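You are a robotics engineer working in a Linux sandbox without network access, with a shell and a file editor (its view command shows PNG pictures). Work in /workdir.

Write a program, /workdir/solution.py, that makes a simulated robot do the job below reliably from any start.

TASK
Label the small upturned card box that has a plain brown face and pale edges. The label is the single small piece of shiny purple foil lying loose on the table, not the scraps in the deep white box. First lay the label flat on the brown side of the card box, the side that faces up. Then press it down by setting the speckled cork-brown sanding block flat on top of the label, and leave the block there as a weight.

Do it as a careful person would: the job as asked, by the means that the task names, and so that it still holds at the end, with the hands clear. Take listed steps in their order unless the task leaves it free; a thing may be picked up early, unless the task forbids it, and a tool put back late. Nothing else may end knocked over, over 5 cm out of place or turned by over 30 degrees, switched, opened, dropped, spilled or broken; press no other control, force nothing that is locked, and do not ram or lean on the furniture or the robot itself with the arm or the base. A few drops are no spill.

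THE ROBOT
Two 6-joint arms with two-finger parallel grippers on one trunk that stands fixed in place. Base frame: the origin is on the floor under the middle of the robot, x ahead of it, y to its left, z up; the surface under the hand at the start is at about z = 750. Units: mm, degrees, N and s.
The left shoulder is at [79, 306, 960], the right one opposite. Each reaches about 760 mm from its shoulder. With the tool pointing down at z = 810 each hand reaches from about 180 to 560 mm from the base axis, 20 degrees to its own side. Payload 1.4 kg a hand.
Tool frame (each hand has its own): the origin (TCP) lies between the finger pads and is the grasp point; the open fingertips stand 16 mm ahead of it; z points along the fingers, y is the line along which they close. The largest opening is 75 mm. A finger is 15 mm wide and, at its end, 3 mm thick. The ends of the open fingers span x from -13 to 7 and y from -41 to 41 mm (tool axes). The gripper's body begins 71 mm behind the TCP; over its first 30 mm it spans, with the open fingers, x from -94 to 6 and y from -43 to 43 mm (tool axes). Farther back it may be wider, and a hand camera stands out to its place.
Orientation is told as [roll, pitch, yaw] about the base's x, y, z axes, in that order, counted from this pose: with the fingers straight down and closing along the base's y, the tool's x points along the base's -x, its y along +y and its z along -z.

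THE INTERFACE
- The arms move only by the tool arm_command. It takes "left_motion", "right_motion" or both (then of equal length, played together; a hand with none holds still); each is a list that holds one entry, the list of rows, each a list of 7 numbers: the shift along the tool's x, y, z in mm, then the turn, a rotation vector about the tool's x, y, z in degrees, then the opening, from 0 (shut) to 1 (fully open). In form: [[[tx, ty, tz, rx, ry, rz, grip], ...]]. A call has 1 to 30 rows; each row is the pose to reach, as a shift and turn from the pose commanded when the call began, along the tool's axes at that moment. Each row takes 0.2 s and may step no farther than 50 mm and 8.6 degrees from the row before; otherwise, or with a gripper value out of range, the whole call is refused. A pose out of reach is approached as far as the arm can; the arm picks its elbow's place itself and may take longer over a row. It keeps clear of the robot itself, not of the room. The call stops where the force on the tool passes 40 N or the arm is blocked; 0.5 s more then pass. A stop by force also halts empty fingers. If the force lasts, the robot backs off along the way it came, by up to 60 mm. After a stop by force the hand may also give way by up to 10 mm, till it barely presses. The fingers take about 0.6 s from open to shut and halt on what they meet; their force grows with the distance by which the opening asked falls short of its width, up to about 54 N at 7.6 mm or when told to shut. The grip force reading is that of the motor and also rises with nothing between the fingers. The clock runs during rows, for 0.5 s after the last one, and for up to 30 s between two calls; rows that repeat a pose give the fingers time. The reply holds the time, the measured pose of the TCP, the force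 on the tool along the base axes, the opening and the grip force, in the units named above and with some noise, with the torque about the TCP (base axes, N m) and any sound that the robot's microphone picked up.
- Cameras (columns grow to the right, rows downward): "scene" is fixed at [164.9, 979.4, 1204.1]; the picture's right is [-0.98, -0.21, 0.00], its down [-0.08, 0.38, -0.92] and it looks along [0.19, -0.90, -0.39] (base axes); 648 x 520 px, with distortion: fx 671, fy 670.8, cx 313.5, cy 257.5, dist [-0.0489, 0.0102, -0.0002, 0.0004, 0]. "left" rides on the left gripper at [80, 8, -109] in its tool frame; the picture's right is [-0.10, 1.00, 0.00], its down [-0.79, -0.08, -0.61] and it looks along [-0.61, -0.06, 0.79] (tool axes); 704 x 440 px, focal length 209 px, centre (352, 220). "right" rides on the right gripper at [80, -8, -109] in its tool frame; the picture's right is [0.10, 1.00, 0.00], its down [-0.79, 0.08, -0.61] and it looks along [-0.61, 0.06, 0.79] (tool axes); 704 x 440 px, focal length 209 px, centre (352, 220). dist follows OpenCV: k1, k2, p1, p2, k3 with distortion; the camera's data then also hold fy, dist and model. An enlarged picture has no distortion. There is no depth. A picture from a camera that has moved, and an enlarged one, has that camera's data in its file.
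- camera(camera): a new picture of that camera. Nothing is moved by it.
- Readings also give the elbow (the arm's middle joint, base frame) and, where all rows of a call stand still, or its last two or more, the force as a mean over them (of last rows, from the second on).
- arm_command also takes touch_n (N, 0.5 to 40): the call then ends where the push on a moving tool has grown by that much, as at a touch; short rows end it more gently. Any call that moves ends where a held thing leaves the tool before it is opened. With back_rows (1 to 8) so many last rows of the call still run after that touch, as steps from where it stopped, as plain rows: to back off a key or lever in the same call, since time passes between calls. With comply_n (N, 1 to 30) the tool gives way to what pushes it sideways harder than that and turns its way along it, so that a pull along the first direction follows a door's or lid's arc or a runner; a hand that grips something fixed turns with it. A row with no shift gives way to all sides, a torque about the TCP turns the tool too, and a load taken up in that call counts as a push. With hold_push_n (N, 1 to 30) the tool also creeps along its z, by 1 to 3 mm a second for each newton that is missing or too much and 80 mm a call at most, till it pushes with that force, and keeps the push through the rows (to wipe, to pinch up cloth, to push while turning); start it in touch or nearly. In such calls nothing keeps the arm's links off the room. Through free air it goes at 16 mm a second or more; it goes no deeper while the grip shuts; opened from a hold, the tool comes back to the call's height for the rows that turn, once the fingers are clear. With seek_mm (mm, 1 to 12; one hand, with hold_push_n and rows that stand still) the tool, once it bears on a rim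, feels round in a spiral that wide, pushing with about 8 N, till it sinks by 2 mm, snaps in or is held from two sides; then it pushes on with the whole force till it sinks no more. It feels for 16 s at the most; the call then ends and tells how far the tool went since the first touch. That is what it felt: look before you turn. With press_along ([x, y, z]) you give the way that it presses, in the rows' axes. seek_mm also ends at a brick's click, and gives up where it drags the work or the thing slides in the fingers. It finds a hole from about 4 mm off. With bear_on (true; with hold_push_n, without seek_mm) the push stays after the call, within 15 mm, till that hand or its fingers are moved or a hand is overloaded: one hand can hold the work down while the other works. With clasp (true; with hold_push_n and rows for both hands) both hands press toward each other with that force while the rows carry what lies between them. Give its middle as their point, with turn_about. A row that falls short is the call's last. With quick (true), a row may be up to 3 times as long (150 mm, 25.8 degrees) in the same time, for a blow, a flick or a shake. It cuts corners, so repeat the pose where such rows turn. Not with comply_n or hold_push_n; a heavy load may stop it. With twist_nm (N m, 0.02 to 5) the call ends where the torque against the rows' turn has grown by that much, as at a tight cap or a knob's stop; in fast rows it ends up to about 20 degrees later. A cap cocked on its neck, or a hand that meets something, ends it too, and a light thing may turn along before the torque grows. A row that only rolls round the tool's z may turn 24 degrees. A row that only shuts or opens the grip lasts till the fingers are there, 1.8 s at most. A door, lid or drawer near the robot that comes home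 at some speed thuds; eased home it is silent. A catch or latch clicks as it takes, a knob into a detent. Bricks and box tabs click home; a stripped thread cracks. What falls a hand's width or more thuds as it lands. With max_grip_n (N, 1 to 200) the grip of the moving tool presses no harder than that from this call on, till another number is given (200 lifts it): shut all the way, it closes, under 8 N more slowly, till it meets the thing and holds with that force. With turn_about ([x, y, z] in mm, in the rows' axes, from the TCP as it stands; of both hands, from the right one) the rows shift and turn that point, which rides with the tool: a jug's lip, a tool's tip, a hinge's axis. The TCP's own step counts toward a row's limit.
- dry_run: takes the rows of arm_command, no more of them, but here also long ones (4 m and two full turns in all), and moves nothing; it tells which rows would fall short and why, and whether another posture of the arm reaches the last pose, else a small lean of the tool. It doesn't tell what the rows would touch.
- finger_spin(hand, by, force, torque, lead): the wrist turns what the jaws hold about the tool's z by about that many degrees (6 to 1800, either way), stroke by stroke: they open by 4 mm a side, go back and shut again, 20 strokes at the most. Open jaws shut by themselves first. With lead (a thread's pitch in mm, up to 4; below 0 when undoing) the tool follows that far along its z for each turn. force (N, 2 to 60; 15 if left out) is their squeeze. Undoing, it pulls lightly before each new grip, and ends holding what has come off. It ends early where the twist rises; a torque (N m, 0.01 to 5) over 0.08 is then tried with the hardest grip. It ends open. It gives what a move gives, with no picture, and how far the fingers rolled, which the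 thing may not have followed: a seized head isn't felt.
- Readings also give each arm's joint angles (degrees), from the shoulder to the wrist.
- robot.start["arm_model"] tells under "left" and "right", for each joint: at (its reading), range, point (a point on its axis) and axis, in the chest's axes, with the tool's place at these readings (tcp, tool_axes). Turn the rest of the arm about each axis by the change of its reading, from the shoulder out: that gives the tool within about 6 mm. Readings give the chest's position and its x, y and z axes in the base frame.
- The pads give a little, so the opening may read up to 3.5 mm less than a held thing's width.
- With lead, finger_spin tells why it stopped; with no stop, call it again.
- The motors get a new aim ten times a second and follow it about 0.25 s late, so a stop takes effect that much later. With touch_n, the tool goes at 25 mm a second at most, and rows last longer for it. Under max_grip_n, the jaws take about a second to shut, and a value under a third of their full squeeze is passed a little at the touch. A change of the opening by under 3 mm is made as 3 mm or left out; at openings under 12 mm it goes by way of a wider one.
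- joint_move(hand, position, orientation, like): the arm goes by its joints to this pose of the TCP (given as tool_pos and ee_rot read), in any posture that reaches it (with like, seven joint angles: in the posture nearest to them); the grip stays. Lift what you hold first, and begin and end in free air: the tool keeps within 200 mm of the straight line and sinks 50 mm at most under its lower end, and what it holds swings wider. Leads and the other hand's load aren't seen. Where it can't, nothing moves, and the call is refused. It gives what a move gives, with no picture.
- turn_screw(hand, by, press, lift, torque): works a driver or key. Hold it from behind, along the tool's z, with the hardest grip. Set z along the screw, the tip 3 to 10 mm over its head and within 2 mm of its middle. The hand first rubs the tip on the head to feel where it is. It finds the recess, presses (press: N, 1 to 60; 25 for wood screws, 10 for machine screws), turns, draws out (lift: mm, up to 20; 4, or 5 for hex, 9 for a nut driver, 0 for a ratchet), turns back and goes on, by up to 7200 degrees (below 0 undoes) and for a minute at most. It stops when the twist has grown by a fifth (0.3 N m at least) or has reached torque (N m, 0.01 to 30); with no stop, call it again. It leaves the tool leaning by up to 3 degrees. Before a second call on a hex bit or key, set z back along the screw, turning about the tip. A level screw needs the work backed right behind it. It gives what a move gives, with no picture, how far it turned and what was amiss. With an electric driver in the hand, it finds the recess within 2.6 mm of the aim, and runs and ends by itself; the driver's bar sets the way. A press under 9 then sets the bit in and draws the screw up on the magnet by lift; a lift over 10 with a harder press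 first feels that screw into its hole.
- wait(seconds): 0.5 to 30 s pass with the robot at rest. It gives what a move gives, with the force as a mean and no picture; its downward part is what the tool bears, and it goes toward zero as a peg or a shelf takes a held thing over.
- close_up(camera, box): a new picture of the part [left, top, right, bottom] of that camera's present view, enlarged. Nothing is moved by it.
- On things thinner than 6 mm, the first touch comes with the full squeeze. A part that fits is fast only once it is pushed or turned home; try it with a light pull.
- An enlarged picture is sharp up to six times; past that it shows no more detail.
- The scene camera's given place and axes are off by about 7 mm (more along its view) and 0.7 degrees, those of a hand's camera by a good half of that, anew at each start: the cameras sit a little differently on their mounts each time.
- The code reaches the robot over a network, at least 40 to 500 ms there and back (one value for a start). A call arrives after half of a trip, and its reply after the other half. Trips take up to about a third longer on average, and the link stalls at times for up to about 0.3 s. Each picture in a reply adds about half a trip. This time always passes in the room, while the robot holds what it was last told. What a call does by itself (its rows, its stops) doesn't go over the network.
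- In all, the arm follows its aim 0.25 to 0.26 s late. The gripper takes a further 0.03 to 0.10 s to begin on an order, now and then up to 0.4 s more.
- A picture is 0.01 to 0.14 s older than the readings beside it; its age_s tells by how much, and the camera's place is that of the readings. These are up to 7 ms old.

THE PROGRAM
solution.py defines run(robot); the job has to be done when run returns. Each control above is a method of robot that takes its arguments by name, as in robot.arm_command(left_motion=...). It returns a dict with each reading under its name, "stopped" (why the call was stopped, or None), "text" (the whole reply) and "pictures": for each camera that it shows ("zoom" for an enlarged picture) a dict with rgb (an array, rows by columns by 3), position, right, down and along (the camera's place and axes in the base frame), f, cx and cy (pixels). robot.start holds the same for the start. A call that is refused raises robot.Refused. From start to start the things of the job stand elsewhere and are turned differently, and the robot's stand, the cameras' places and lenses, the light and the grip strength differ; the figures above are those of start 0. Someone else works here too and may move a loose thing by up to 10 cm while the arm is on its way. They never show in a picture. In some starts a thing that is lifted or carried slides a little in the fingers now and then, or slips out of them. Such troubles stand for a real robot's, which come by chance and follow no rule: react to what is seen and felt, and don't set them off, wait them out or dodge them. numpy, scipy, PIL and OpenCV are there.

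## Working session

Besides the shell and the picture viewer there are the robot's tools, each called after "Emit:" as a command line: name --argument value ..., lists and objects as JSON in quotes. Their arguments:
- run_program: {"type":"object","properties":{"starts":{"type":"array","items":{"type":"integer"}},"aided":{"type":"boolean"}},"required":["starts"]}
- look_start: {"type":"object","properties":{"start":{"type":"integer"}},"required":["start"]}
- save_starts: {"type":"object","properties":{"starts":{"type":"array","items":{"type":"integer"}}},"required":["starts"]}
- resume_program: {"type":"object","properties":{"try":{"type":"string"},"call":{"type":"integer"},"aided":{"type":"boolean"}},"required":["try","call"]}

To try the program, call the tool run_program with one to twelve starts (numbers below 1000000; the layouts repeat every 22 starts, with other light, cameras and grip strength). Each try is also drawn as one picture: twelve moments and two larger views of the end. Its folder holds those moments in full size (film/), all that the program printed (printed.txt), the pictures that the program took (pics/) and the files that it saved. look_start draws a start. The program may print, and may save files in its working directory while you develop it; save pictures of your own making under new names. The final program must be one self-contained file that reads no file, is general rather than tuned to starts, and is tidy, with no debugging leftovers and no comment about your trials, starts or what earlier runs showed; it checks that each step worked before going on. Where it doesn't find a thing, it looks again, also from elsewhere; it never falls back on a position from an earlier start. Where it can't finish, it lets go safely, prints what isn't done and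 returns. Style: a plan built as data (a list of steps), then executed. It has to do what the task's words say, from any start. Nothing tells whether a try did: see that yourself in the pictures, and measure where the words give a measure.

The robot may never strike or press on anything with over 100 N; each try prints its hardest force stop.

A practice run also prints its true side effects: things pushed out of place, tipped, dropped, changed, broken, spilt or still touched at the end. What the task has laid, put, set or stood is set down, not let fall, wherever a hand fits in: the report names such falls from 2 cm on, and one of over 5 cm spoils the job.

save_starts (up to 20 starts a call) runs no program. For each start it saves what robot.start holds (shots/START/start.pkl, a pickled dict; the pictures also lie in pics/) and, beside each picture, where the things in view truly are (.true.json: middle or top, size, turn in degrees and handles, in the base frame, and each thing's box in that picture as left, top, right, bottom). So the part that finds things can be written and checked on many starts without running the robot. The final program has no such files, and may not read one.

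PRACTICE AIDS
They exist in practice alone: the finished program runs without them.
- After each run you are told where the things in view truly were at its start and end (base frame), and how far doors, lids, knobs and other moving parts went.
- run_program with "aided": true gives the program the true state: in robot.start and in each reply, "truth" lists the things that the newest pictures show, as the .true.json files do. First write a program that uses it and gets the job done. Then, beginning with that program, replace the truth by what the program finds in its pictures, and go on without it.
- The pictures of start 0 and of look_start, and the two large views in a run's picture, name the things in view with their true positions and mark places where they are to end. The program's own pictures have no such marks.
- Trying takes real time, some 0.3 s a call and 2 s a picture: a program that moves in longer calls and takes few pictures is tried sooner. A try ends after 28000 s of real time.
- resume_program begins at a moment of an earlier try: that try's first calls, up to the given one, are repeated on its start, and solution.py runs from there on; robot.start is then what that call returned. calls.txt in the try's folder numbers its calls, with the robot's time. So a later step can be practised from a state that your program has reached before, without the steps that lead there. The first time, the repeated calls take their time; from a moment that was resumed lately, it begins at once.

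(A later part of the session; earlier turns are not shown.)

```bash
cd /workdir && cat src/d_job.py
```

```text
# ---------------------------------------------------------------- handling

LIGHT, FIRM = 4.5, 14.0  # pushes, in N
PINCHES = 4 * [(5.0, 28.0)] + [(8.0, 28.0), (11.0, 31.0), (14.0, 36.0)]  # push and spread after so many misses
CORNER_SPREAD = 26.0  # opening with which one finger comes down on the label and the other beyond its corner
CORNER_AT = np.array([1.0, 3.0])  # where that corner is then: ahead of the tips' middle, and toward the outer finger
CORNER_MISSES = 2  # after so many the label is taken in its middle


def rub(arm, opening, offset):
    """Move the fingertips on the label, which lies at this offset. If it follows one alone, that one bears too hard."""
    travel = opening - arm.opening
    arm.grip(*np.linspace(arm.opening, opening, round(abs(travel) / 5) + 1)[1:])
    new_offset = label_offset(arm.look())
    if offset is not None and new_offset is not None:
        arm.ease(np.clip(2 * (new_offset[1] - offset[1]) / travel, -1, 1))


def draw_out(arm, hand, opening):
    """Press firmly where the fingertips rest and part them, so that they draw the foil between them flat."""
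    arm.bear_down(hand._replace(xy=arm.position[:2]), FIRM)
    rub(arm, opening, label_offset(arm.look()))


def corner_offset(sheet, hand):
    """How far the label's nearest corner lies from where it should be for a pinch by this hand."""
    outward = -np.sign(offset_in(hand, sheet.place.xy)[1])
    outline = offset_in(hand, sheet.outline)
    return outline[np.argmax(outward * outline[:, 1])] - CORNER_AT * [1, outward]


def press_tips(arm, hand, spread, push):
    arm.grip(spread)
    arm.move(above(hand, 14.0), hand.yaw, arm.SLOW)
    arm.bear_down(hand, push)
    arm.calibration.learn_height(arm.linkage.pose(arm.joints)[0][2], hand.z)


def check_pinch(job, arm, spread):
    job.label_smoothed, job.strokes = False, 0
    if arm.width < SHUT:
        job.missed_pinches += 1
        arm.grip(spread)
        raise Setback("the fingertips slid over the label")


def pinch_corner(job, arm, hand):
    """One fingertip draws a corner of the foil against the other, so that only this corner is bent."""
    hand = moved(hand, corner_offset(job.sheet, hand))
    hold = hold_of(hand, job.sheet.place)
    inner = np.sign(hold.offset[1])
    with arm.bearing_on(inner):
        press_tips(arm, hand, CORNER_SPREAD, 5.0)
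        arm.grip(*np.linspace(CORNER_SPREAD, 0.0, 6)[1:])
    check_pinch(job, arm, CORNER_SPREAD)
    return hold._replace(offset=hold.offset - [0.0, 8.0 * inner])


def drape_label(arm, hand):
    """Come down aslant, so that the hanging foil trails behind the fingers; then stroke its bent corner flat."""
    inner = np.sign(arm.hold.offset[1])
    hand = moved(hand, (0.0, -10.0 * inner))  # the stroke takes the label back by as much
    start = above(moved(hand, 1.8 * arm.hold.offset), HOVER + arm.grasp.droop)
    arm.move(arm.within_reach(start, hand.yaw), hand.yaw, arm.CARRY)
    arm.move(above(hand, 8.0), hand.yaw, arm.SLOW)
    arm.bear_down(hand, LIGHT)
    arm.let_go(6.0, 14.0)
    with arm.bearing_on(inner):
        arm.move(above(arm.place, 22.0), pace=arm.SLOW)
        hand = moved(hand._replace(xy=arm.position[:2]), (0.0, 18.0 * inner))
        arm.move(above(hand, 20.0), hand.yaw, arm.SLOW)
        arm.bear_down(hand, 7.0)
        arm.grip(19.0, 24.0, 29.0, 34.0, 39.0)


def pinch_middle(job, arm, hand):
    """Press both fingertips on the foil and draw them together, so that they hold it by a low ridge."""
    push, spread = PINCHES[min(job.missed_pinches, len(PINCHES) - 1)]
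    spread = max(16.0, spread - max(0.0, 0.9 * LABEL.length - job.sheet.length))  # less if it has a ridge already
    press_tips(arm, hand, spread, push)
    rub(arm, 0.0, offset_in(arm.place, hand.xy))
    check_pinch(job, arm, spread)
    return BY_MIDDLE.hold


def spread_label(arm, hand):
    arm.bear_down(hand, LIGHT)
    arm.let_go(6.0, 12.0)
    draw_out(arm, hand, 36.0)


def clasp_block(job, arm, hand):
    arm.move(above(hand), hand.yaw, arm.CREEP)
    if arm.position[2] > hand.z + 10:
        raise Setback("the fingers met something beside the sanding block")
    arm.grip(BLOCK.width + 6, BLOCK.width, BLOCK.width - 12)
    return BY_SIDES.hold._replace(below=arm.position[2] - job.places[BLOCK].z)


def release_block(arm, hand):
    """Let go at the first light touch: a push on the block would squeeze the foil out from under it."""
    arm.touch_lightly(hand)
    arm.let_go(OPEN)


# hover: the height from which the hand takes aim; opening: that of the fingers when they are down;
# droop: how far the thing may sag below them; swing: how far the hand may be turned from the arm's heading;
# room: the least that it needs beside the other things
Grasp = namedtuple("Grasp", "thing hold hover opening droop swing room cost take release measure")

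BY_CORNERS = [Grasp(LABEL, Hold(CORNER_AT * [1, side] - [7.0 * side * end, 41.0 * side], 45.0 * end, 1.0),
                    36.0, CORNER_SPREAD, 55.0, 48.0, 0.0, 0.0, pinch_corner, drape_label, label_hold)
              for side in (1, -1) for end in (1, -1)]
BY_MIDDLE = Grasp(LABEL, Hold((0.0, 0.0), 90.0, 1.0), 20.0, 34.0, 0.0, 180.0, -20.0, 10.0,
                  pinch_middle, spread_label, label_hold)
BY_SIDES = Grasp(BLOCK, Hold((4.0, 0.0), 0.0, 10.0), 34.0, OPEN, 0.0, 180.0, -20.0, 0.0,
                 clasp_block, release_block, block_hold)
Way = namedtuple("Way", "cost yaw pitch grasp")

PITCHES = np.arange(0.0, 25.0, 3.0)
EASY_PITCH = 12.0
HOVER = 30.0  # height at which a held thing waits for a last look
PARKING = {"left": (260.0, 340.0), "right": (260.0, -330.0)}
VANTAGE_POINTS = {"left": [(330.0, 230.0), (310.0, 420.0), (300.0, 60.0), (410.0, 300.0), (230.0, 250.0)],
                  "right": [(240.0, -120.0), (330.0, -240.0), (320.0, -80.0)]}
HIGH_Z = 940.0  # height of the parking places and the vantage points
MOST_SHIFT = 140.0  # a sighting farther from a thing's known place counts only once it has been missed there
FLAT = 6 * [0.85] + 6 * [0.74]  # for each stroke in turn, the openness from which the label does not need it


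def cheapest(ways):
    return min(filter(None, ways), key=lambda way: way.cost, default=None)


def face_of(box):
    return box._replace(z=BOX_TOP)


class Job:
    """The two arms, what is known of the three things, and the moves that the steps are made of."""

    def __init__(self, robot):
        self.left, self.right = Arm(robot, "left"), Arm(robot, "right")
        self.places = {}
        self.origins = []  # places from which things were taken
        self.parked = set()
        self.sheet = None  # the label as it was last seen lying
        self.label_smoothed, self.strokes, self.missed_pinches = False, 0, 0
        for arm in (self.right, self.left):
            self.note(View(arm, robot.start["pictures"][arm.side]))

    # looking

    def note(self, view):
        """Take in what a picture shows; tell the places of the things in it that are not held."""
        arm, seen, known = view.arm, {}, self.places.get
        if arm.load is not None:
            self.check_load(view)
            view.hide(arm.load, held_place(arm.place, arm.hold))
        held = (self.left.load, self.right.load)
        stacked = BLOCK not in held and known(BOX) and find_block_on(view, known(BOX), known(BLOCK))
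        if stacked:
            view.hide(BLOCK, stacked)
        seen[BOX] = find_solid(view, BOX, known(BOX))
        if BLOCK not in held:
            seen[BLOCK] = stacked or find_solid(view, BLOCK, known(BLOCK))
        sheet = LABEL not in held and find_label(view, seen[BOX] or known(BOX), known(LABEL))
        if sheet:
            seen[LABEL], self.sheet = sheet.place, sheet
        elif stacked and self.is_on_box(LABEL):
            seen[LABEL] = foil_beside(view, stacked)
        seen = {thing: place for thing, place in seen.items()
                if place and distance(place.xy, known(thing, place).xy) < MOST_SHIFT}
        for thing in filter(self.is_on_box, (LABEL, BLOCK)):
            self.places[thing] = carried(known(thing), known(BOX), seen.get(BOX, known(BOX)))
        self.places.update(seen)
        return seen

    def check_load(self, view):
        arm, thing = view.arm, view.arm.load
        hold = arm.grasp.measure(view)
        if hold is None:
            self.places[thing] = held_place(arm.place, arm.hold)._replace(z=TABLE_Z)  # the first place to look
            arm.let_go(OPEN)
            raise Setback(f"the {thing.name} is not in the hand")
        arm.grasp = arm.grasp._replace(hold=hold)

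    def look(self, arm):
        return self.note(arm.look())

    def use(self, arm):
        """Get the other hand out of the way."""
        self.park(self.right if arm is self.left else self.left)
        self.parked.discard(arm)
        return arm

    def park(self, arm):
        if arm not in self.parked:
            arm.travel([*arm.position[:2], HIGH_Z], arm.yaw)
            arm.travel([*PARKING[arm.side], HIGH_Z], 0.0, upright=True)
            self.parked.add(arm)

    def survey(self, arm, xy):
        """Look over the table from high up."""
        self.use(arm).travel([*xy, HIGH_Z], arm.heading(np.array(xy)), upright=True)
        view = arm.look()
        self.note(view)
        return view

    def locate(self, thing):
        """The thing's last known place; if there is none, both hands search the table."""
        for arm in (self.left, self.right):
            for xy in VANTAGE_POINTS[arm.side]:
                if thing not in self.places:
                    self.survey(arm, xy)
        if thing not in self.places:
            raise Setback(f"the {thing.name} is nowhere to be seen")
        return self.places[thing]

    def viewpoints(self, arm, thing, yaw):
        """Where to hold the hand to see a thing, best first. A block in the hand hides what is right below it."""
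        place = self.locate(thing)
        offsets = [(25.0, -110.0), (25.0, 110.0), (110.0, 0.0)] if arm.load is BLOCK else [(25.0, 0.0), (70.0, 0.0)]
        yaws = [arm.heading(place.xy)] if yaw is None else [yaw, arm.heading(place.xy)]
        z = max(TRAVEL_Z, place.z + thing.height + 70)
        points = [moved(Place(place.xy, yaw, z), offset) for yaw in yaws for offset in offsets]
        if arm.load is BLOCK:  # it hangs low, so it rather stays on the side from which it comes
            origin = self.origins[-1].xy
            points.sort(key=lambda point: distance(point.xy, origin) > distance(place.xy, origin) + 45)
        return [point for point in points if arm.reaches(above(point), point.yaw)] or points

    def inspect(self, arm, thing, yaw=None):
        """Measure a thing's place from near by. If it is not there, search for it and try again."""
        for _ in range(3):
            place = self.locate(thing)
            for point in self.viewpoints(arm, thing, yaw)[:2]:
                self.use(arm).travel(above(point), point.yaw, upright=True)
                seen = self.look(arm).get(thing)
                if seen:
                    break
            if seen is None:
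                del self.places[thing]
            elif distance(seen.xy, place.xy) < 45:
                return seen
        raise Setback(f"the {thing.name} is not where it seemed to be")

    # reaching

    def room_for(self, grasp, hand):
        """The least gap between the other things and a hand that is down at its place; it widens toward its body."""
        gaps = [100.0]
        for other in {BOX, BLOCK} & set(self.places) - {grasp.thing}:
            height = self.places[other].z + other.height - hand.z
            if height > 0:
                length, width = 20 + 1.15 * height, grasp.opening + 12 + 0.85 * height
                body = rectangle(moved(hand, (length / 2 - 10, 0.0)), length, width)
                gaps.append(gap(body[:, :2], rectangle(self.places[other], other.length, other.width)[:, :2]))
        return min(gaps)

    def way_to(self, arm, grasp, place, pitches=PITCHES, swing=180.0):
        """The yaw and pitch that suit the hand best for a thing at a place, or None if it cannot get there."""
        heading, ways = arm.heading(place.xy), []
        first = hand_place(place, grasp.hold, heading).yaw
        for yaw in (first, first + 180):
            hand = hand_place(place, grasp.hold, yaw)
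            room = self.room_for(grasp, hand)
            off_box = place.z == BOX_TOP and not lies_on(self.places[BOX], hand.xy, 4.0)
            if room < grasp.room or off_box or abs(wrap(yaw - heading)) > swing:
                continue
            for pitch in pitches:
                if all(arm.reaches(above(hand, height), yaw, pitch) for height in (grasp.hover + grasp.droop, -10.0)):
                    cost = grasp.cost + pitch + abs(wrap(yaw - heading + 15)) / 100 + max(0.0, 20 - room) ** 2 / 25
                    ways.append(Way(cost, yaw, pitch, grasp))
                    break
        return cheapest(ways)

    def ways_to_label(self, arm):
        """A whole corner is the best hold, if the left hand can lay the label on the box with it."""
        place = self.places[LABEL]
        yield self.way_to(arm, BY_MIDDLE, place)
        for grasp in BY_CORNERS if self.missed_pinches < CORNER_MISSES else ():
            way = self.way_to(arm, grasp, place, swing=grasp.swing)
            if way and (arm is self.right or BOX in self.places and self.way_to(arm, grasp, face_of(self.places[BOX]))):
                fault = np.linalg.norm(corner_offset(self.sheet, hand_place(place, grasp.hold, way.yaw)))
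                yield way._replace(cost=way.cost + max(0.0, fault - 6))

    def way_to_pick(self, arm, thing):
        """The block stays level only if the hand keeps its pitch, so that has to do for the way to the label too."""
        if thing is LABEL:
            return cheapest(self.ways_to_label(arm))
        onward = arm is self.left and self.is_on_box(LABEL) and self.way_to(arm, BY_SIDES, self.places[LABEL])
        return self.way_to(arm, BY_SIDES, self.places[BLOCK], PITCHES[PITCHES >= (onward.pitch if onward else 0)])

    def yaw_to_put(self, arm, place):
        """How to turn the hand for a place. If it cannot get there with its present hold, it gives that hold up."""
        thing = arm.load
        way = self.way_to(arm, arm.grasp, place, [arm.pitch, *(PITCHES if thing is LABEL else ())])
        if way is None:
            self.put_aside(arm)
            raise Setback(f"the {arm.side} hand cannot bring the {thing.name} to {np.round(place.xy)}")
        arm.pitch = way.pitch
        return way.yaw

    def hover_over(self, arm, thing, way):
        """Bring the open hand to rest just over a thing, by sight; tell the hand's place for the grasp."""
        if way is None:
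            raise Setback(f"the {arm.side} hand cannot get at the {thing.name}")
        grasp, place = way.grasp, self.places[thing]
        hand = hand_place(place, grasp.hold, way.yaw)
        arm.pitch = way.pitch
        arm.travel(above(hand, grasp.hover), hand.yaw)
        for _ in range(4):
            arm.settle(above(hand, grasp.hover), hand.yaw, arm.CARRY)
            seen = self.look(arm).get(thing)
            if seen is None or distance(seen.xy, place.xy) > 25 or abs(wrap(seen.yaw - place.yaw, 180)) > 20:
                raise Setback(f"the {thing.name} has gone from under the hand")
            hand = hand_place(seen, grasp.hold, hand.yaw)
            if distance(hand.xy, arm.position[:2]) < 5 and abs(wrap(hand.yaw - arm.yaw)) < 5:
                return hand
        raise Setback(f"the hand does not come to rest over the {thing.name}")

    def pick(self, arm, thing):
        """Take a thing from where it lies, lift it and see that it is held."""
        self.inspect(arm, thing)
        way = self.way_to_pick(arm, thing)
        hand = self.hover_over(arm, thing, way)
        arm.grasp = way.grasp._replace(hold=way.grasp.take(self, arm, hand))
        self.origins.append(self.places.pop(thing))
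        arm.move(above(arm.place, 20.0), pace=arm.CREEP)
        arm.rise()
        self.look(arm)

    def put(self, arm, place, yaw):
        """Lower the held thing until it rests at a place, let go and lift the hand away."""
        thing, hand, before = arm.load, hand_place(place, arm.hold, yaw), dict(self.places)
        if distance(arm.position[:2], hand.xy) > 60:
            arm.travel(above(hand), hand.yaw)
        arm.settle(above(hand, HOVER + arm.grasp.droop), hand.yaw)
        for other, seen in self.look(arm).items():
            if other is BOX and place.z == BOX_TOP and distance(seen.xy, before[BOX].xy) > 12:
                raise Setback("the card box has been moved")
        arm.grasp.release(arm, hand_place(place, arm.hold, yaw))
        self.places[thing] = place
        self.withdraw(arm, thing)

    def stroke_label(self, arm, edge):
        """Draw the label flat along an edge (1, -1), or else slide it to the middle of the box."""
        hand = self.hover_over(arm, LABEL, self.way_to(arm, BY_MIDDLE, self.inspect(arm, LABEL)))
        hand = moved(hand, (edge * (self.sheet.width / 2 - 11), 0.0))
        arm.grip(np.clip(self.sheet.length - 28, 14.0, 34.0))
        arm.bear_down(hand, LIGHT)
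        if edge:
            draw_out(arm, hand, arm.opening + 20)
        else:
            goal = hand._replace(xy=hand.xy + 1.3 * (self.places[BOX].xy - self.places[LABEL].xy))
            arm.move(above(goal, -arm.depth_for(goal, LIGHT)), hand.yaw, arm.CREEP)
        self.withdraw(arm, LABEL)
        self.inspect(arm, LABEL, hand.yaw)

    def withdraw(self, arm, thing):
        arm.move(above(arm.place, thing.height + 8), pace=arm.CREEP)
        arm.rise()
        arm.grip(OPEN)

    def free_places(self, arm, reachers, views, count=20, cell=5.0):
        """Places for the held thing, on bare cloth among the known things and near these arms; the best first."""
        grid = table_grid(cell)
        bare = sum(view.sample(np.where(view.cloth, 1, -1) * ~view.hidden, grid, TABLE_Z) for view in views) > 0.5
        room = cell * cv2.distanceTransform(grown(shrunk(grown(bare, 1), 2), 1).astype(np.uint8), cv2.DIST_L2, 5)
        known = np.array([place.xy for place in (*self.origins, *self.places.values())])
        on_table = ((grid > known.min(axis=0) - 25) & (grid < known.max(axis=0) + 25)).all(axis=-1)
        far = np.max([np.linalg.norm(grid - other.linkage.foot, axis=-1) for other in reachers], axis=0)
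        merit = np.where(on_table & (room > arm.load.length / 2 + 10),
                         np.minimum(room, 90.0) - 0.5 * np.maximum(far - 420, 0), -np.inf)
        for _ in range(count):
            index = np.unravel_index(merit.argmax(), merit.shape)
            if merit[index] == -np.inf:
                return
            yield Place(grid[index], np.mean([other.heading(grid[index]) for other in reachers]) + arm.hold.turn,
                        TABLE_Z)
            merit[np.linalg.norm(grid - grid[index], axis=-1) < 20] = -np.inf

    def put_aside(self, arm, *others):
        """Set what a hand holds on the table, where the other arms reach it too, or else back where it came from."""
        thing, views = arm.load, []
        if thing is None:
            return
        plain = BY_MIDDLE if thing is LABEL else BY_SIDES
        for xy in VANTAGE_POINTS[arm.side]:
            views.append(self.survey(arm, xy))
            for place in self.free_places(arm, (arm, *others), views):
                way = self.way_to(arm, arm.grasp, place, [arm.pitch])
                if way and all(self.way_to(other, plain, place, [0.0, EASY_PITCH]) for other in others):
                    return self.put(arm, place, way.yaw)
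        way = self.way_to(arm, arm.grasp, self.origins[-1], [arm.pitch])
        self.put(arm, self.origins[-1], way.yaw if way else arm.yaw)

    def regain(self, arm):
        """After a setback: lift the hand and see what it still holds."""
        if arm.load is not None:
            self.check_load(arm.look())
        arm.rise()
        if arm.load is None and arm.opening < OPEN:
            arm.grip(OPEN)

    # what has been achieved

    def is_on_box(self, thing):
        return BOX in self.places and thing in self.places and self.places[thing].z == BOX_TOP

    def box_is_free(self):
        return BOX in self.places and not self.is_on_box(BLOCK)

    def is_at_hand(self, thing):
        """Whether both hands are free and the left one is well placed to take the thing."""
        if thing not in self.places or self.left.load or self.right.load:
            return False
        left, right = (self.way_to_pick(arm, thing) for arm in (self.left, self.right))
        return bool(left) and left.pitch <= max(EASY_PITCH, right.pitch if right else np.inf)

    def label_is_laid(self):
        return self.is_on_box(LABEL) and self.label_smoothed and lies_on(self.places[BOX], self.places[LABEL].xy, 26.0)

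    def block_is_set(self):
        """Whether the block stands well within the box's rim and covers the label."""
        if not (self.label_is_laid() and self.is_on_box(BLOCK)):
            return False
        box, block, label = (self.places[thing] for thing in (BOX, BLOCK, LABEL))
        return lies_on(box, block.xy, 20.0) and bool((np.abs(offset_in(block, label.xy)) < [20.0, 12.0]).all())


# ---------------------------------------------------------------- the steps

def find_box(job):
    job.inspect(job.left, BOX)


def free_box(job):
    """A block that has come to stand amiss on the box is lifted off again."""
    if job.is_on_box(BLOCK):
        job.pick(job.left, BLOCK)


def bring_near(job, thing):
    """If a thing lies too far off for the left hand, the right one sets it down between the two."""
    job.put_aside(job.left)
    if job.right.load is None:
        xy = job.locate(thing).xy
        if job.is_at_hand(thing):
            return
        arm = min(job.left, job.right, key=lambda arm: distance(arm.linkage.foot, xy))
        shift = distance(job.inspect(arm, thing).xy, xy)
        if job.is_at_hand(thing) and (arm is job.left or shift > 30):  # the two hands' sightings differ a little
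            return
        job.pick(job.right, thing)
    job.put_aside(job.right, job.left)
    job.inspect(job.right, thing)


def pick_up(job, thing):
    job.pick(job.left, thing)


def lay_label(job):
    arm = job.left
    yaw = job.yaw_to_put(arm, face_of(job.locate(BOX)))
    face = face_of(job.inspect(arm, BOX, yaw))
    job.put(arm, face, job.yaw_to_put(arm, face))
    job.inspect(arm, LABEL)


def smooth_label(job):
    """Draw out what is left of the ridge at either edge of the label, and keep it in the middle of the box."""
    job.put_aside(job.left)
    for _ in range(2 * len(FLAT)):
        if distance(job.locate(LABEL).xy, job.locate(BOX).xy) > 14:
            job.stroke_label(job.left, 0)
        elif job.strokes < len(FLAT) and job.sheet.openness < FLAT[job.strokes]:
            job.strokes += 1
            job.stroke_label(job.left, 1 if job.strokes % 2 else -1)
    if job.sheet.openness < FLAT[-1]:
        print("The label keeps a crease that stroking does not take out.")
    job.label_smoothed = True


def weigh_down(job):
    arm = job.left
    label = job.inspect(arm, LABEL, job.yaw_to_put(arm, job.places[LABEL]))
    if not job.label_is_laid():
        raise Setback("the label no longer lies in the middle of the box")
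    job.put(arm, label, job.yaw_to_put(arm, label))
    job.inspect(arm, BLOCK, arm.yaw)


def clear_hands(job):
    job.park(job.left)
    job.park(job.right)


Step = namedtuple("Step", "name action arguments achieved")

PLAN = [
    Step("find the card box", find_box, (), lambda job: BOX in job.places),
    Step("have its brown face free", free_box, (), Job.box_is_free),
    Step("bring the label within reach", bring_near, (LABEL,),
         lambda job: job.box_is_free() and job.is_at_hand(LABEL)),
    Step("pick up the label", pick_up, (LABEL,), lambda job: job.left.load is LABEL),
    Step("lay the label on the box", lay_label, (), lambda job: job.box_is_free() and job.is_on_box(LABEL)),
    Step("smooth the label out", smooth_label, (), lambda job: job.box_is_free() and job.label_is_laid()),
    Step("bring the block within reach", bring_near, (BLOCK,),
         lambda job: job.box_is_free() and job.label_is_laid() and job.is_at_hand(BLOCK)),
    Step("pick up the block", pick_up, (BLOCK,), lambda job: job.label_is_laid() and job.left.load is BLOCK),
    Step("set the block on the label", weigh_down, (), Job.block_is_set),
    Step("take the hands clear", clear_hands, (), lambda job: job.block_is_set() and len(job.parked) == 2),
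]
MOST_SETBACKS = 12


def succeeds(robot, name, action, *arguments):
    try:
        action(*arguments)
        return True
    except (Setback, robot.Refused) as trouble:
        print(f"{name}: {trouble}")
        return False


def carry_out(step, job):
    step.action(job, *step.arguments)
    if not step.achieved(job):
        raise Setback("the check afterwards failed")


def run(robot):
    job, index, setbacks = Job(robot), 0, 0
    arms = (job.left, job.right)
    while index < len(PLAN) and setbacks <= MOST_SETBACKS:
        if not succeeds(robot, PLAN[index].name, carry_out, PLAN[index], job):
            setbacks += 1
            for arm in arms:
                succeeds(robot, "recover", job.regain, arm)
        index = max((i + 1 for i, step in enumerate(PLAN) if step.achieved(job)), default=0)
    if index == len(PLAN):
        print("Done: the label lies on the box, under the sanding block.")
        return
    for arm in arms:
        succeeds(robot, "put down what is held", job.put_aside, arm)
        succeeds(robot, "take the hand clear", job.park, arm)
    print("Not done:", "; ".join(step.name for step in PLAN[index:]))
```

```bash
cd /workdir && cat exp/grip.py && cat tools/dev.py && cat tools/s3.sh && ls runs | tail -30
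```

```text
import numpy as np
def show(o,tag):
    for t in o['truth']:
        if t['name']=='offcut of foil' and t['centre'][2]<900:
            c=np.array(t['own_corners']); d=lambda a,b:np.linalg.norm((c[a]-c[b])[:2])
            print(tag,'t%.1f w%.1f f%.0f'%(o['t'],o['left_grip_width'],o['left_grasp_force']),[int(x) for x in t['centre']],'L%.0f/%.0f W%.0f/%.0f'%(d(0,3),d(1,2),d(0,1),d(2,3)),[int(z-750) for z in c[:,2]],t['lies_open'])
def run(robot):
    for rows in STEPS:
        o=robot.arm_command(left_motion=[[[0,0,0,0,0,0,w/75] for w in rows]],**KW); show(o,rows[-1])


# ================= DEV WRAPPER =================
import pickle, time, traceback
np.set_printoptions(precision=1, suppress=True, linewidth=220, sign=' ')
_L = open('dev.txt', 'w'); _LOG = []; _VIEWS = []; _S = dict(truth={}, t=0, n=0)
def _p(*a):
    print('%3d %5.1f' % (_S['n'], _S['t']), *a, file=_L, flush=True)
def _lyaw(t):
    c = np.array(t['own_corners']); return bearing((c[2] - c[1] + c[3] - c[0])[:2])
def _truth(o):
    for t in o.get('truth') or []:
        if t['name'] == 'offcut of foil' and t['centre'][2] > 900 and t['centre'][0] > 380 and t['centre'][1] < -100: continue
        for k, th in (('offcut of foil', LABEL), ('upturned card box', BOX), ('sanding block', BLOCK)):
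            if t['name'] == k: _S['truth'][th] = t
def _tr(th):
    t = _S['truth'].get(th)
    if not t: return ''
    if th is LABEL:
        c = t.get('own_corners') or t.get('corners') or []
        c = np.array(c); y = bearing((c[2] - c[1] + c[3] - c[0])[:2])
        return 'foil%s L%.0f/%.0f W%.0f/%.0f y%.0f z%s o%.2f' % ([int(q) for q in t['centre']], distance(c[0,:2],c[3,:2]), distance(c[1,:2],c[2,:2]), distance(c[0,:2],c[1,:2]), distance(c[2,:2],c[3,:2]), y, [int(q) for q in c[:,2] - c[:,2].min()], t.get('lies_open'))
    return '%s%s y%s ft%s' % (th.name[:4], t['centre'], t.get('yaw'), t.get('foot_top_z'))
class _Robot:
    def __init__(s, r): s.r = r; s.start = r.start; s.Refused = r.Refused; _truth(r.start); _LOG.append(dict(r.start))
    def __getattr__(s, n):
        def f(**k):
            o = getattr(s.r, n)(**k); _S['n'] += 1; _S['t'] = o.get('t', _S['t']); _truth(o); _S['last'] = o
            _LOG.append({**o, 'call': (n, k)}); return o
        return f
def _wrap(cls, name, after):
    f = getattr(cls, name) if not isinstance(cls, dict) else cls[name]
    def g(*a, **k):
        r = f(*a, **k); after(r, *a, **k); return r
    if isinstance(cls, dict): cls[name] = g
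    else: setattr(cls, name, g)
def _F(a): return np.array(_S['last'][a.side + '_ft_force'])
_wrap(Arm, 'move', lambda r, a, p, yaw=None, pace=36, **o: _p(a.side[0], 'move' + (' TOUCH %s ' % r + str(_S['last']['stopped'])[:150] + _tr(LABEL) if o else ''), np.array(p, float), 'y%.0f p%.0f v%d' % (a.yaw, a.pitch, pace), 'err', a.position - p, 'dy%.1f' % (0 if yaw is None else wrap(a.yaw - yaw)), 'F', _F(a), 'w%.1f' % a.width, _tr(a.load) if a.load else ''))
_fl = Arm._fly
def _fly(a, p, y, v):
    _mv = a.move; box = []
    def mv(*x, **k):
        r = _mv(*x, **k); box.append((r, a.aim.copy())); return r
    a.move = mv
    try: _fl(a, p, y, v)
    finally: del a.move
    ang = np.linalg.norm(rotation_vector(a.pose()[1] @ a.pose(box[0][0])[1].T))
    if not np.allclose(box[0][1], a.aim): _p('#### RESYNC', a.position, np.array(p), 'ang%.1f' % ang)
    elif ang > 1.2: _p('   ang%.1f' % ang)
Arm._fly = _fly
_wrap(Arm, 'grip', lambda r, a, *o: _p(a.side[0], 'grip', o[-1], 'w', a.width, 'F', _F(a)[2], a.position, _tr(LABEL), _tr(BLOCK)))
_wrap(Calibration, 'learn_height', lambda r, c, a, b: _p('   learn_height', c.bias))
_wrap(Arm, '_play', lambda r, a, aims, o: len(aims) == 1 and _p('    step z%.1f' % a.position[2], 'F', _F(a), _tr(BLOCK), _tr(LABEL)[:20]))
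_wrap(Job, 'withdraw', lambda r, j, a, t: _p('####   withdrawn', _tr(t)))
def _note(r, job, view):
    a = view.arm; c = a.calibration; s = ''
    for th, pl in r.items():
        t = _S['truth'].get(th)
        s += ' %s' % th.name[:4] + (str(np.r_[pl.xy - t['centre'][:2], wrap(pl.yaw - (_lyaw(t) if th is LABEL else t['yaw']) - (90 if th is BOX else 0), 180)]) if t else '@' + str(np.r_[pl.xy, pl.yaw])) + ('^' if pl.z > 760 else '')
    _p(a.side[0], 'LOOK', s, 'len%.0f o%.2f' % (job.sheet.length, job.sheet.openness) if LABEL in r else '', '| b', c.bias, 'sd', np.sqrt(np.diag(c.spread)), 'tw%.1f' % c.twist, 'm', c.mount - c.nominal_mount, len(c.mount_shifts), ('hold %s %.1f' % (np.array(a.hold.offset), a.hold.below)) if a.hold else '')
_wrap(Job, 'note', _note)
_vi = View.__init__
def _vinit(v, arm, pic):
    import copy
    c = arm.calibration
    _VIEWS.append(dict(n=_S['n'], side=arm.side, pic=pic, joints=arm.joints.copy(), width=arm.width, pitch=arm.pitch, load=arm.load and arm.load.name, hold=arm.hold and tuple(arm.hold), white=arm.white,
                       cal={k: copy.deepcopy(x) for k, x in c.__dict__.items() if k != 'sightings'}, truth={k.name: x for k, x in _S['truth'].items()},
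                       places={k.name: tuple(x) for k, x in _S['job'].places.items()} if 'job' in _S else {}))
    _vi(v, arm, pic)
View.__init__ = _vinit
_ji = Job.__init__
def _jinit(j, r):
    _ji(j, r); _S['job'] = j
Job.__init__ = _jinit
def _step(s):
    def act(job, *a):
        _p('=====', s.name)
        try:
            s.action(job, *a)
            if s.name[:3] in ('pic', 'lay', 'set', 'smo'): _p('####', s.name[:4], _tr(LABEL), _tr(BLOCK) if s.name[:3] == 'set' else '')
        except Exception as e:
            _p('####!!!!!', s.name, repr(e), _tr(LABEL)); raise
    return s._replace(action=act)
PLAN[:] = [_step(s) for s in PLAN]
_run = run
def run(robot):
    try: _run(_Robot(robot))
    except Exception: traceback.print_exc(); _p(traceback.format_exc())
    finally:
        _p('#### END', 't%.0f' % _S['t'], _tr(LABEL), _tr(BOX), _tr(BLOCK))
        pickle.dump(dict(start={k: v for k, v in _LOG[0].items()}, views=_VIEWS, log=[{k: v for k, v in o.items() if k != 'pictures'} for o in _LOG]), open('dev.pkl', 'wb'))
_bd = Arm.bear_down
def _bear(a, hand, push, search=12.0):
    _bd(a, hand, push, search)
    t = _S['truth'].get(LABEL)
    if t and a.opening > 5:
        C = np.array(t['own_corners']); k = np.linalg.norm(C[:, :2] - a.position[:2], axis=1).argmin(); out = -np.sign(offset_in(a.place, t['centre'][:2])[1])
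        _p('#### DOWN c%d' % k, offset_in(a.place, C[k, :2]) * [1, out], 'h%.0f out%d roll%.1f push%.0f F%.0f p%d rel%.0f' % (C[k, 2] - hand.z + 1, out, a.roll, push, _F(a)[2], a.pitch, wrap(a.yaw - a.heading(a.position))))
Arm.bear_down = _bear
_wrap(Arm, 'grip', lambda r, a, *o: o[-1] == 0 and _p('#### SHUT w%.1f' % a.width, _tr(LABEL)))
_wrap(Arm, 'let_go', lambda r, a, *o: o[-1] < 20 and _p('#### LETGO', _tr(LABEL)))
for d in "$@"; do echo "--- $d"; grep -E "####|Trace|Error" $d/dev.txt | sed -E 's/^ *[0-9]+ +[0-9.]+ #+//; s/foil//; s/Setback//; s/ card\[.*ft\[(.*)\]$/ ft \1/; s/ sand\[.*//; s/ out.*push/ push/' | grep -vE "withdrawn| pick \[| set  |smoo" | cut -c1-100 | uniq; done
052_start77
052_start80
052_start81
052_start82
052_start83
052_start84
052_start85
052_start86
052_start87
053_start74
053_start80
053_start81
053_start82
053_start85
053_start88
054_start200
054_start201
054_start202
054_start203
054_start204
054_start205
054_start206
054_start207
054_start208
054_start209
054_start210
054_start211
060_start208
061_start208
062_start208
```

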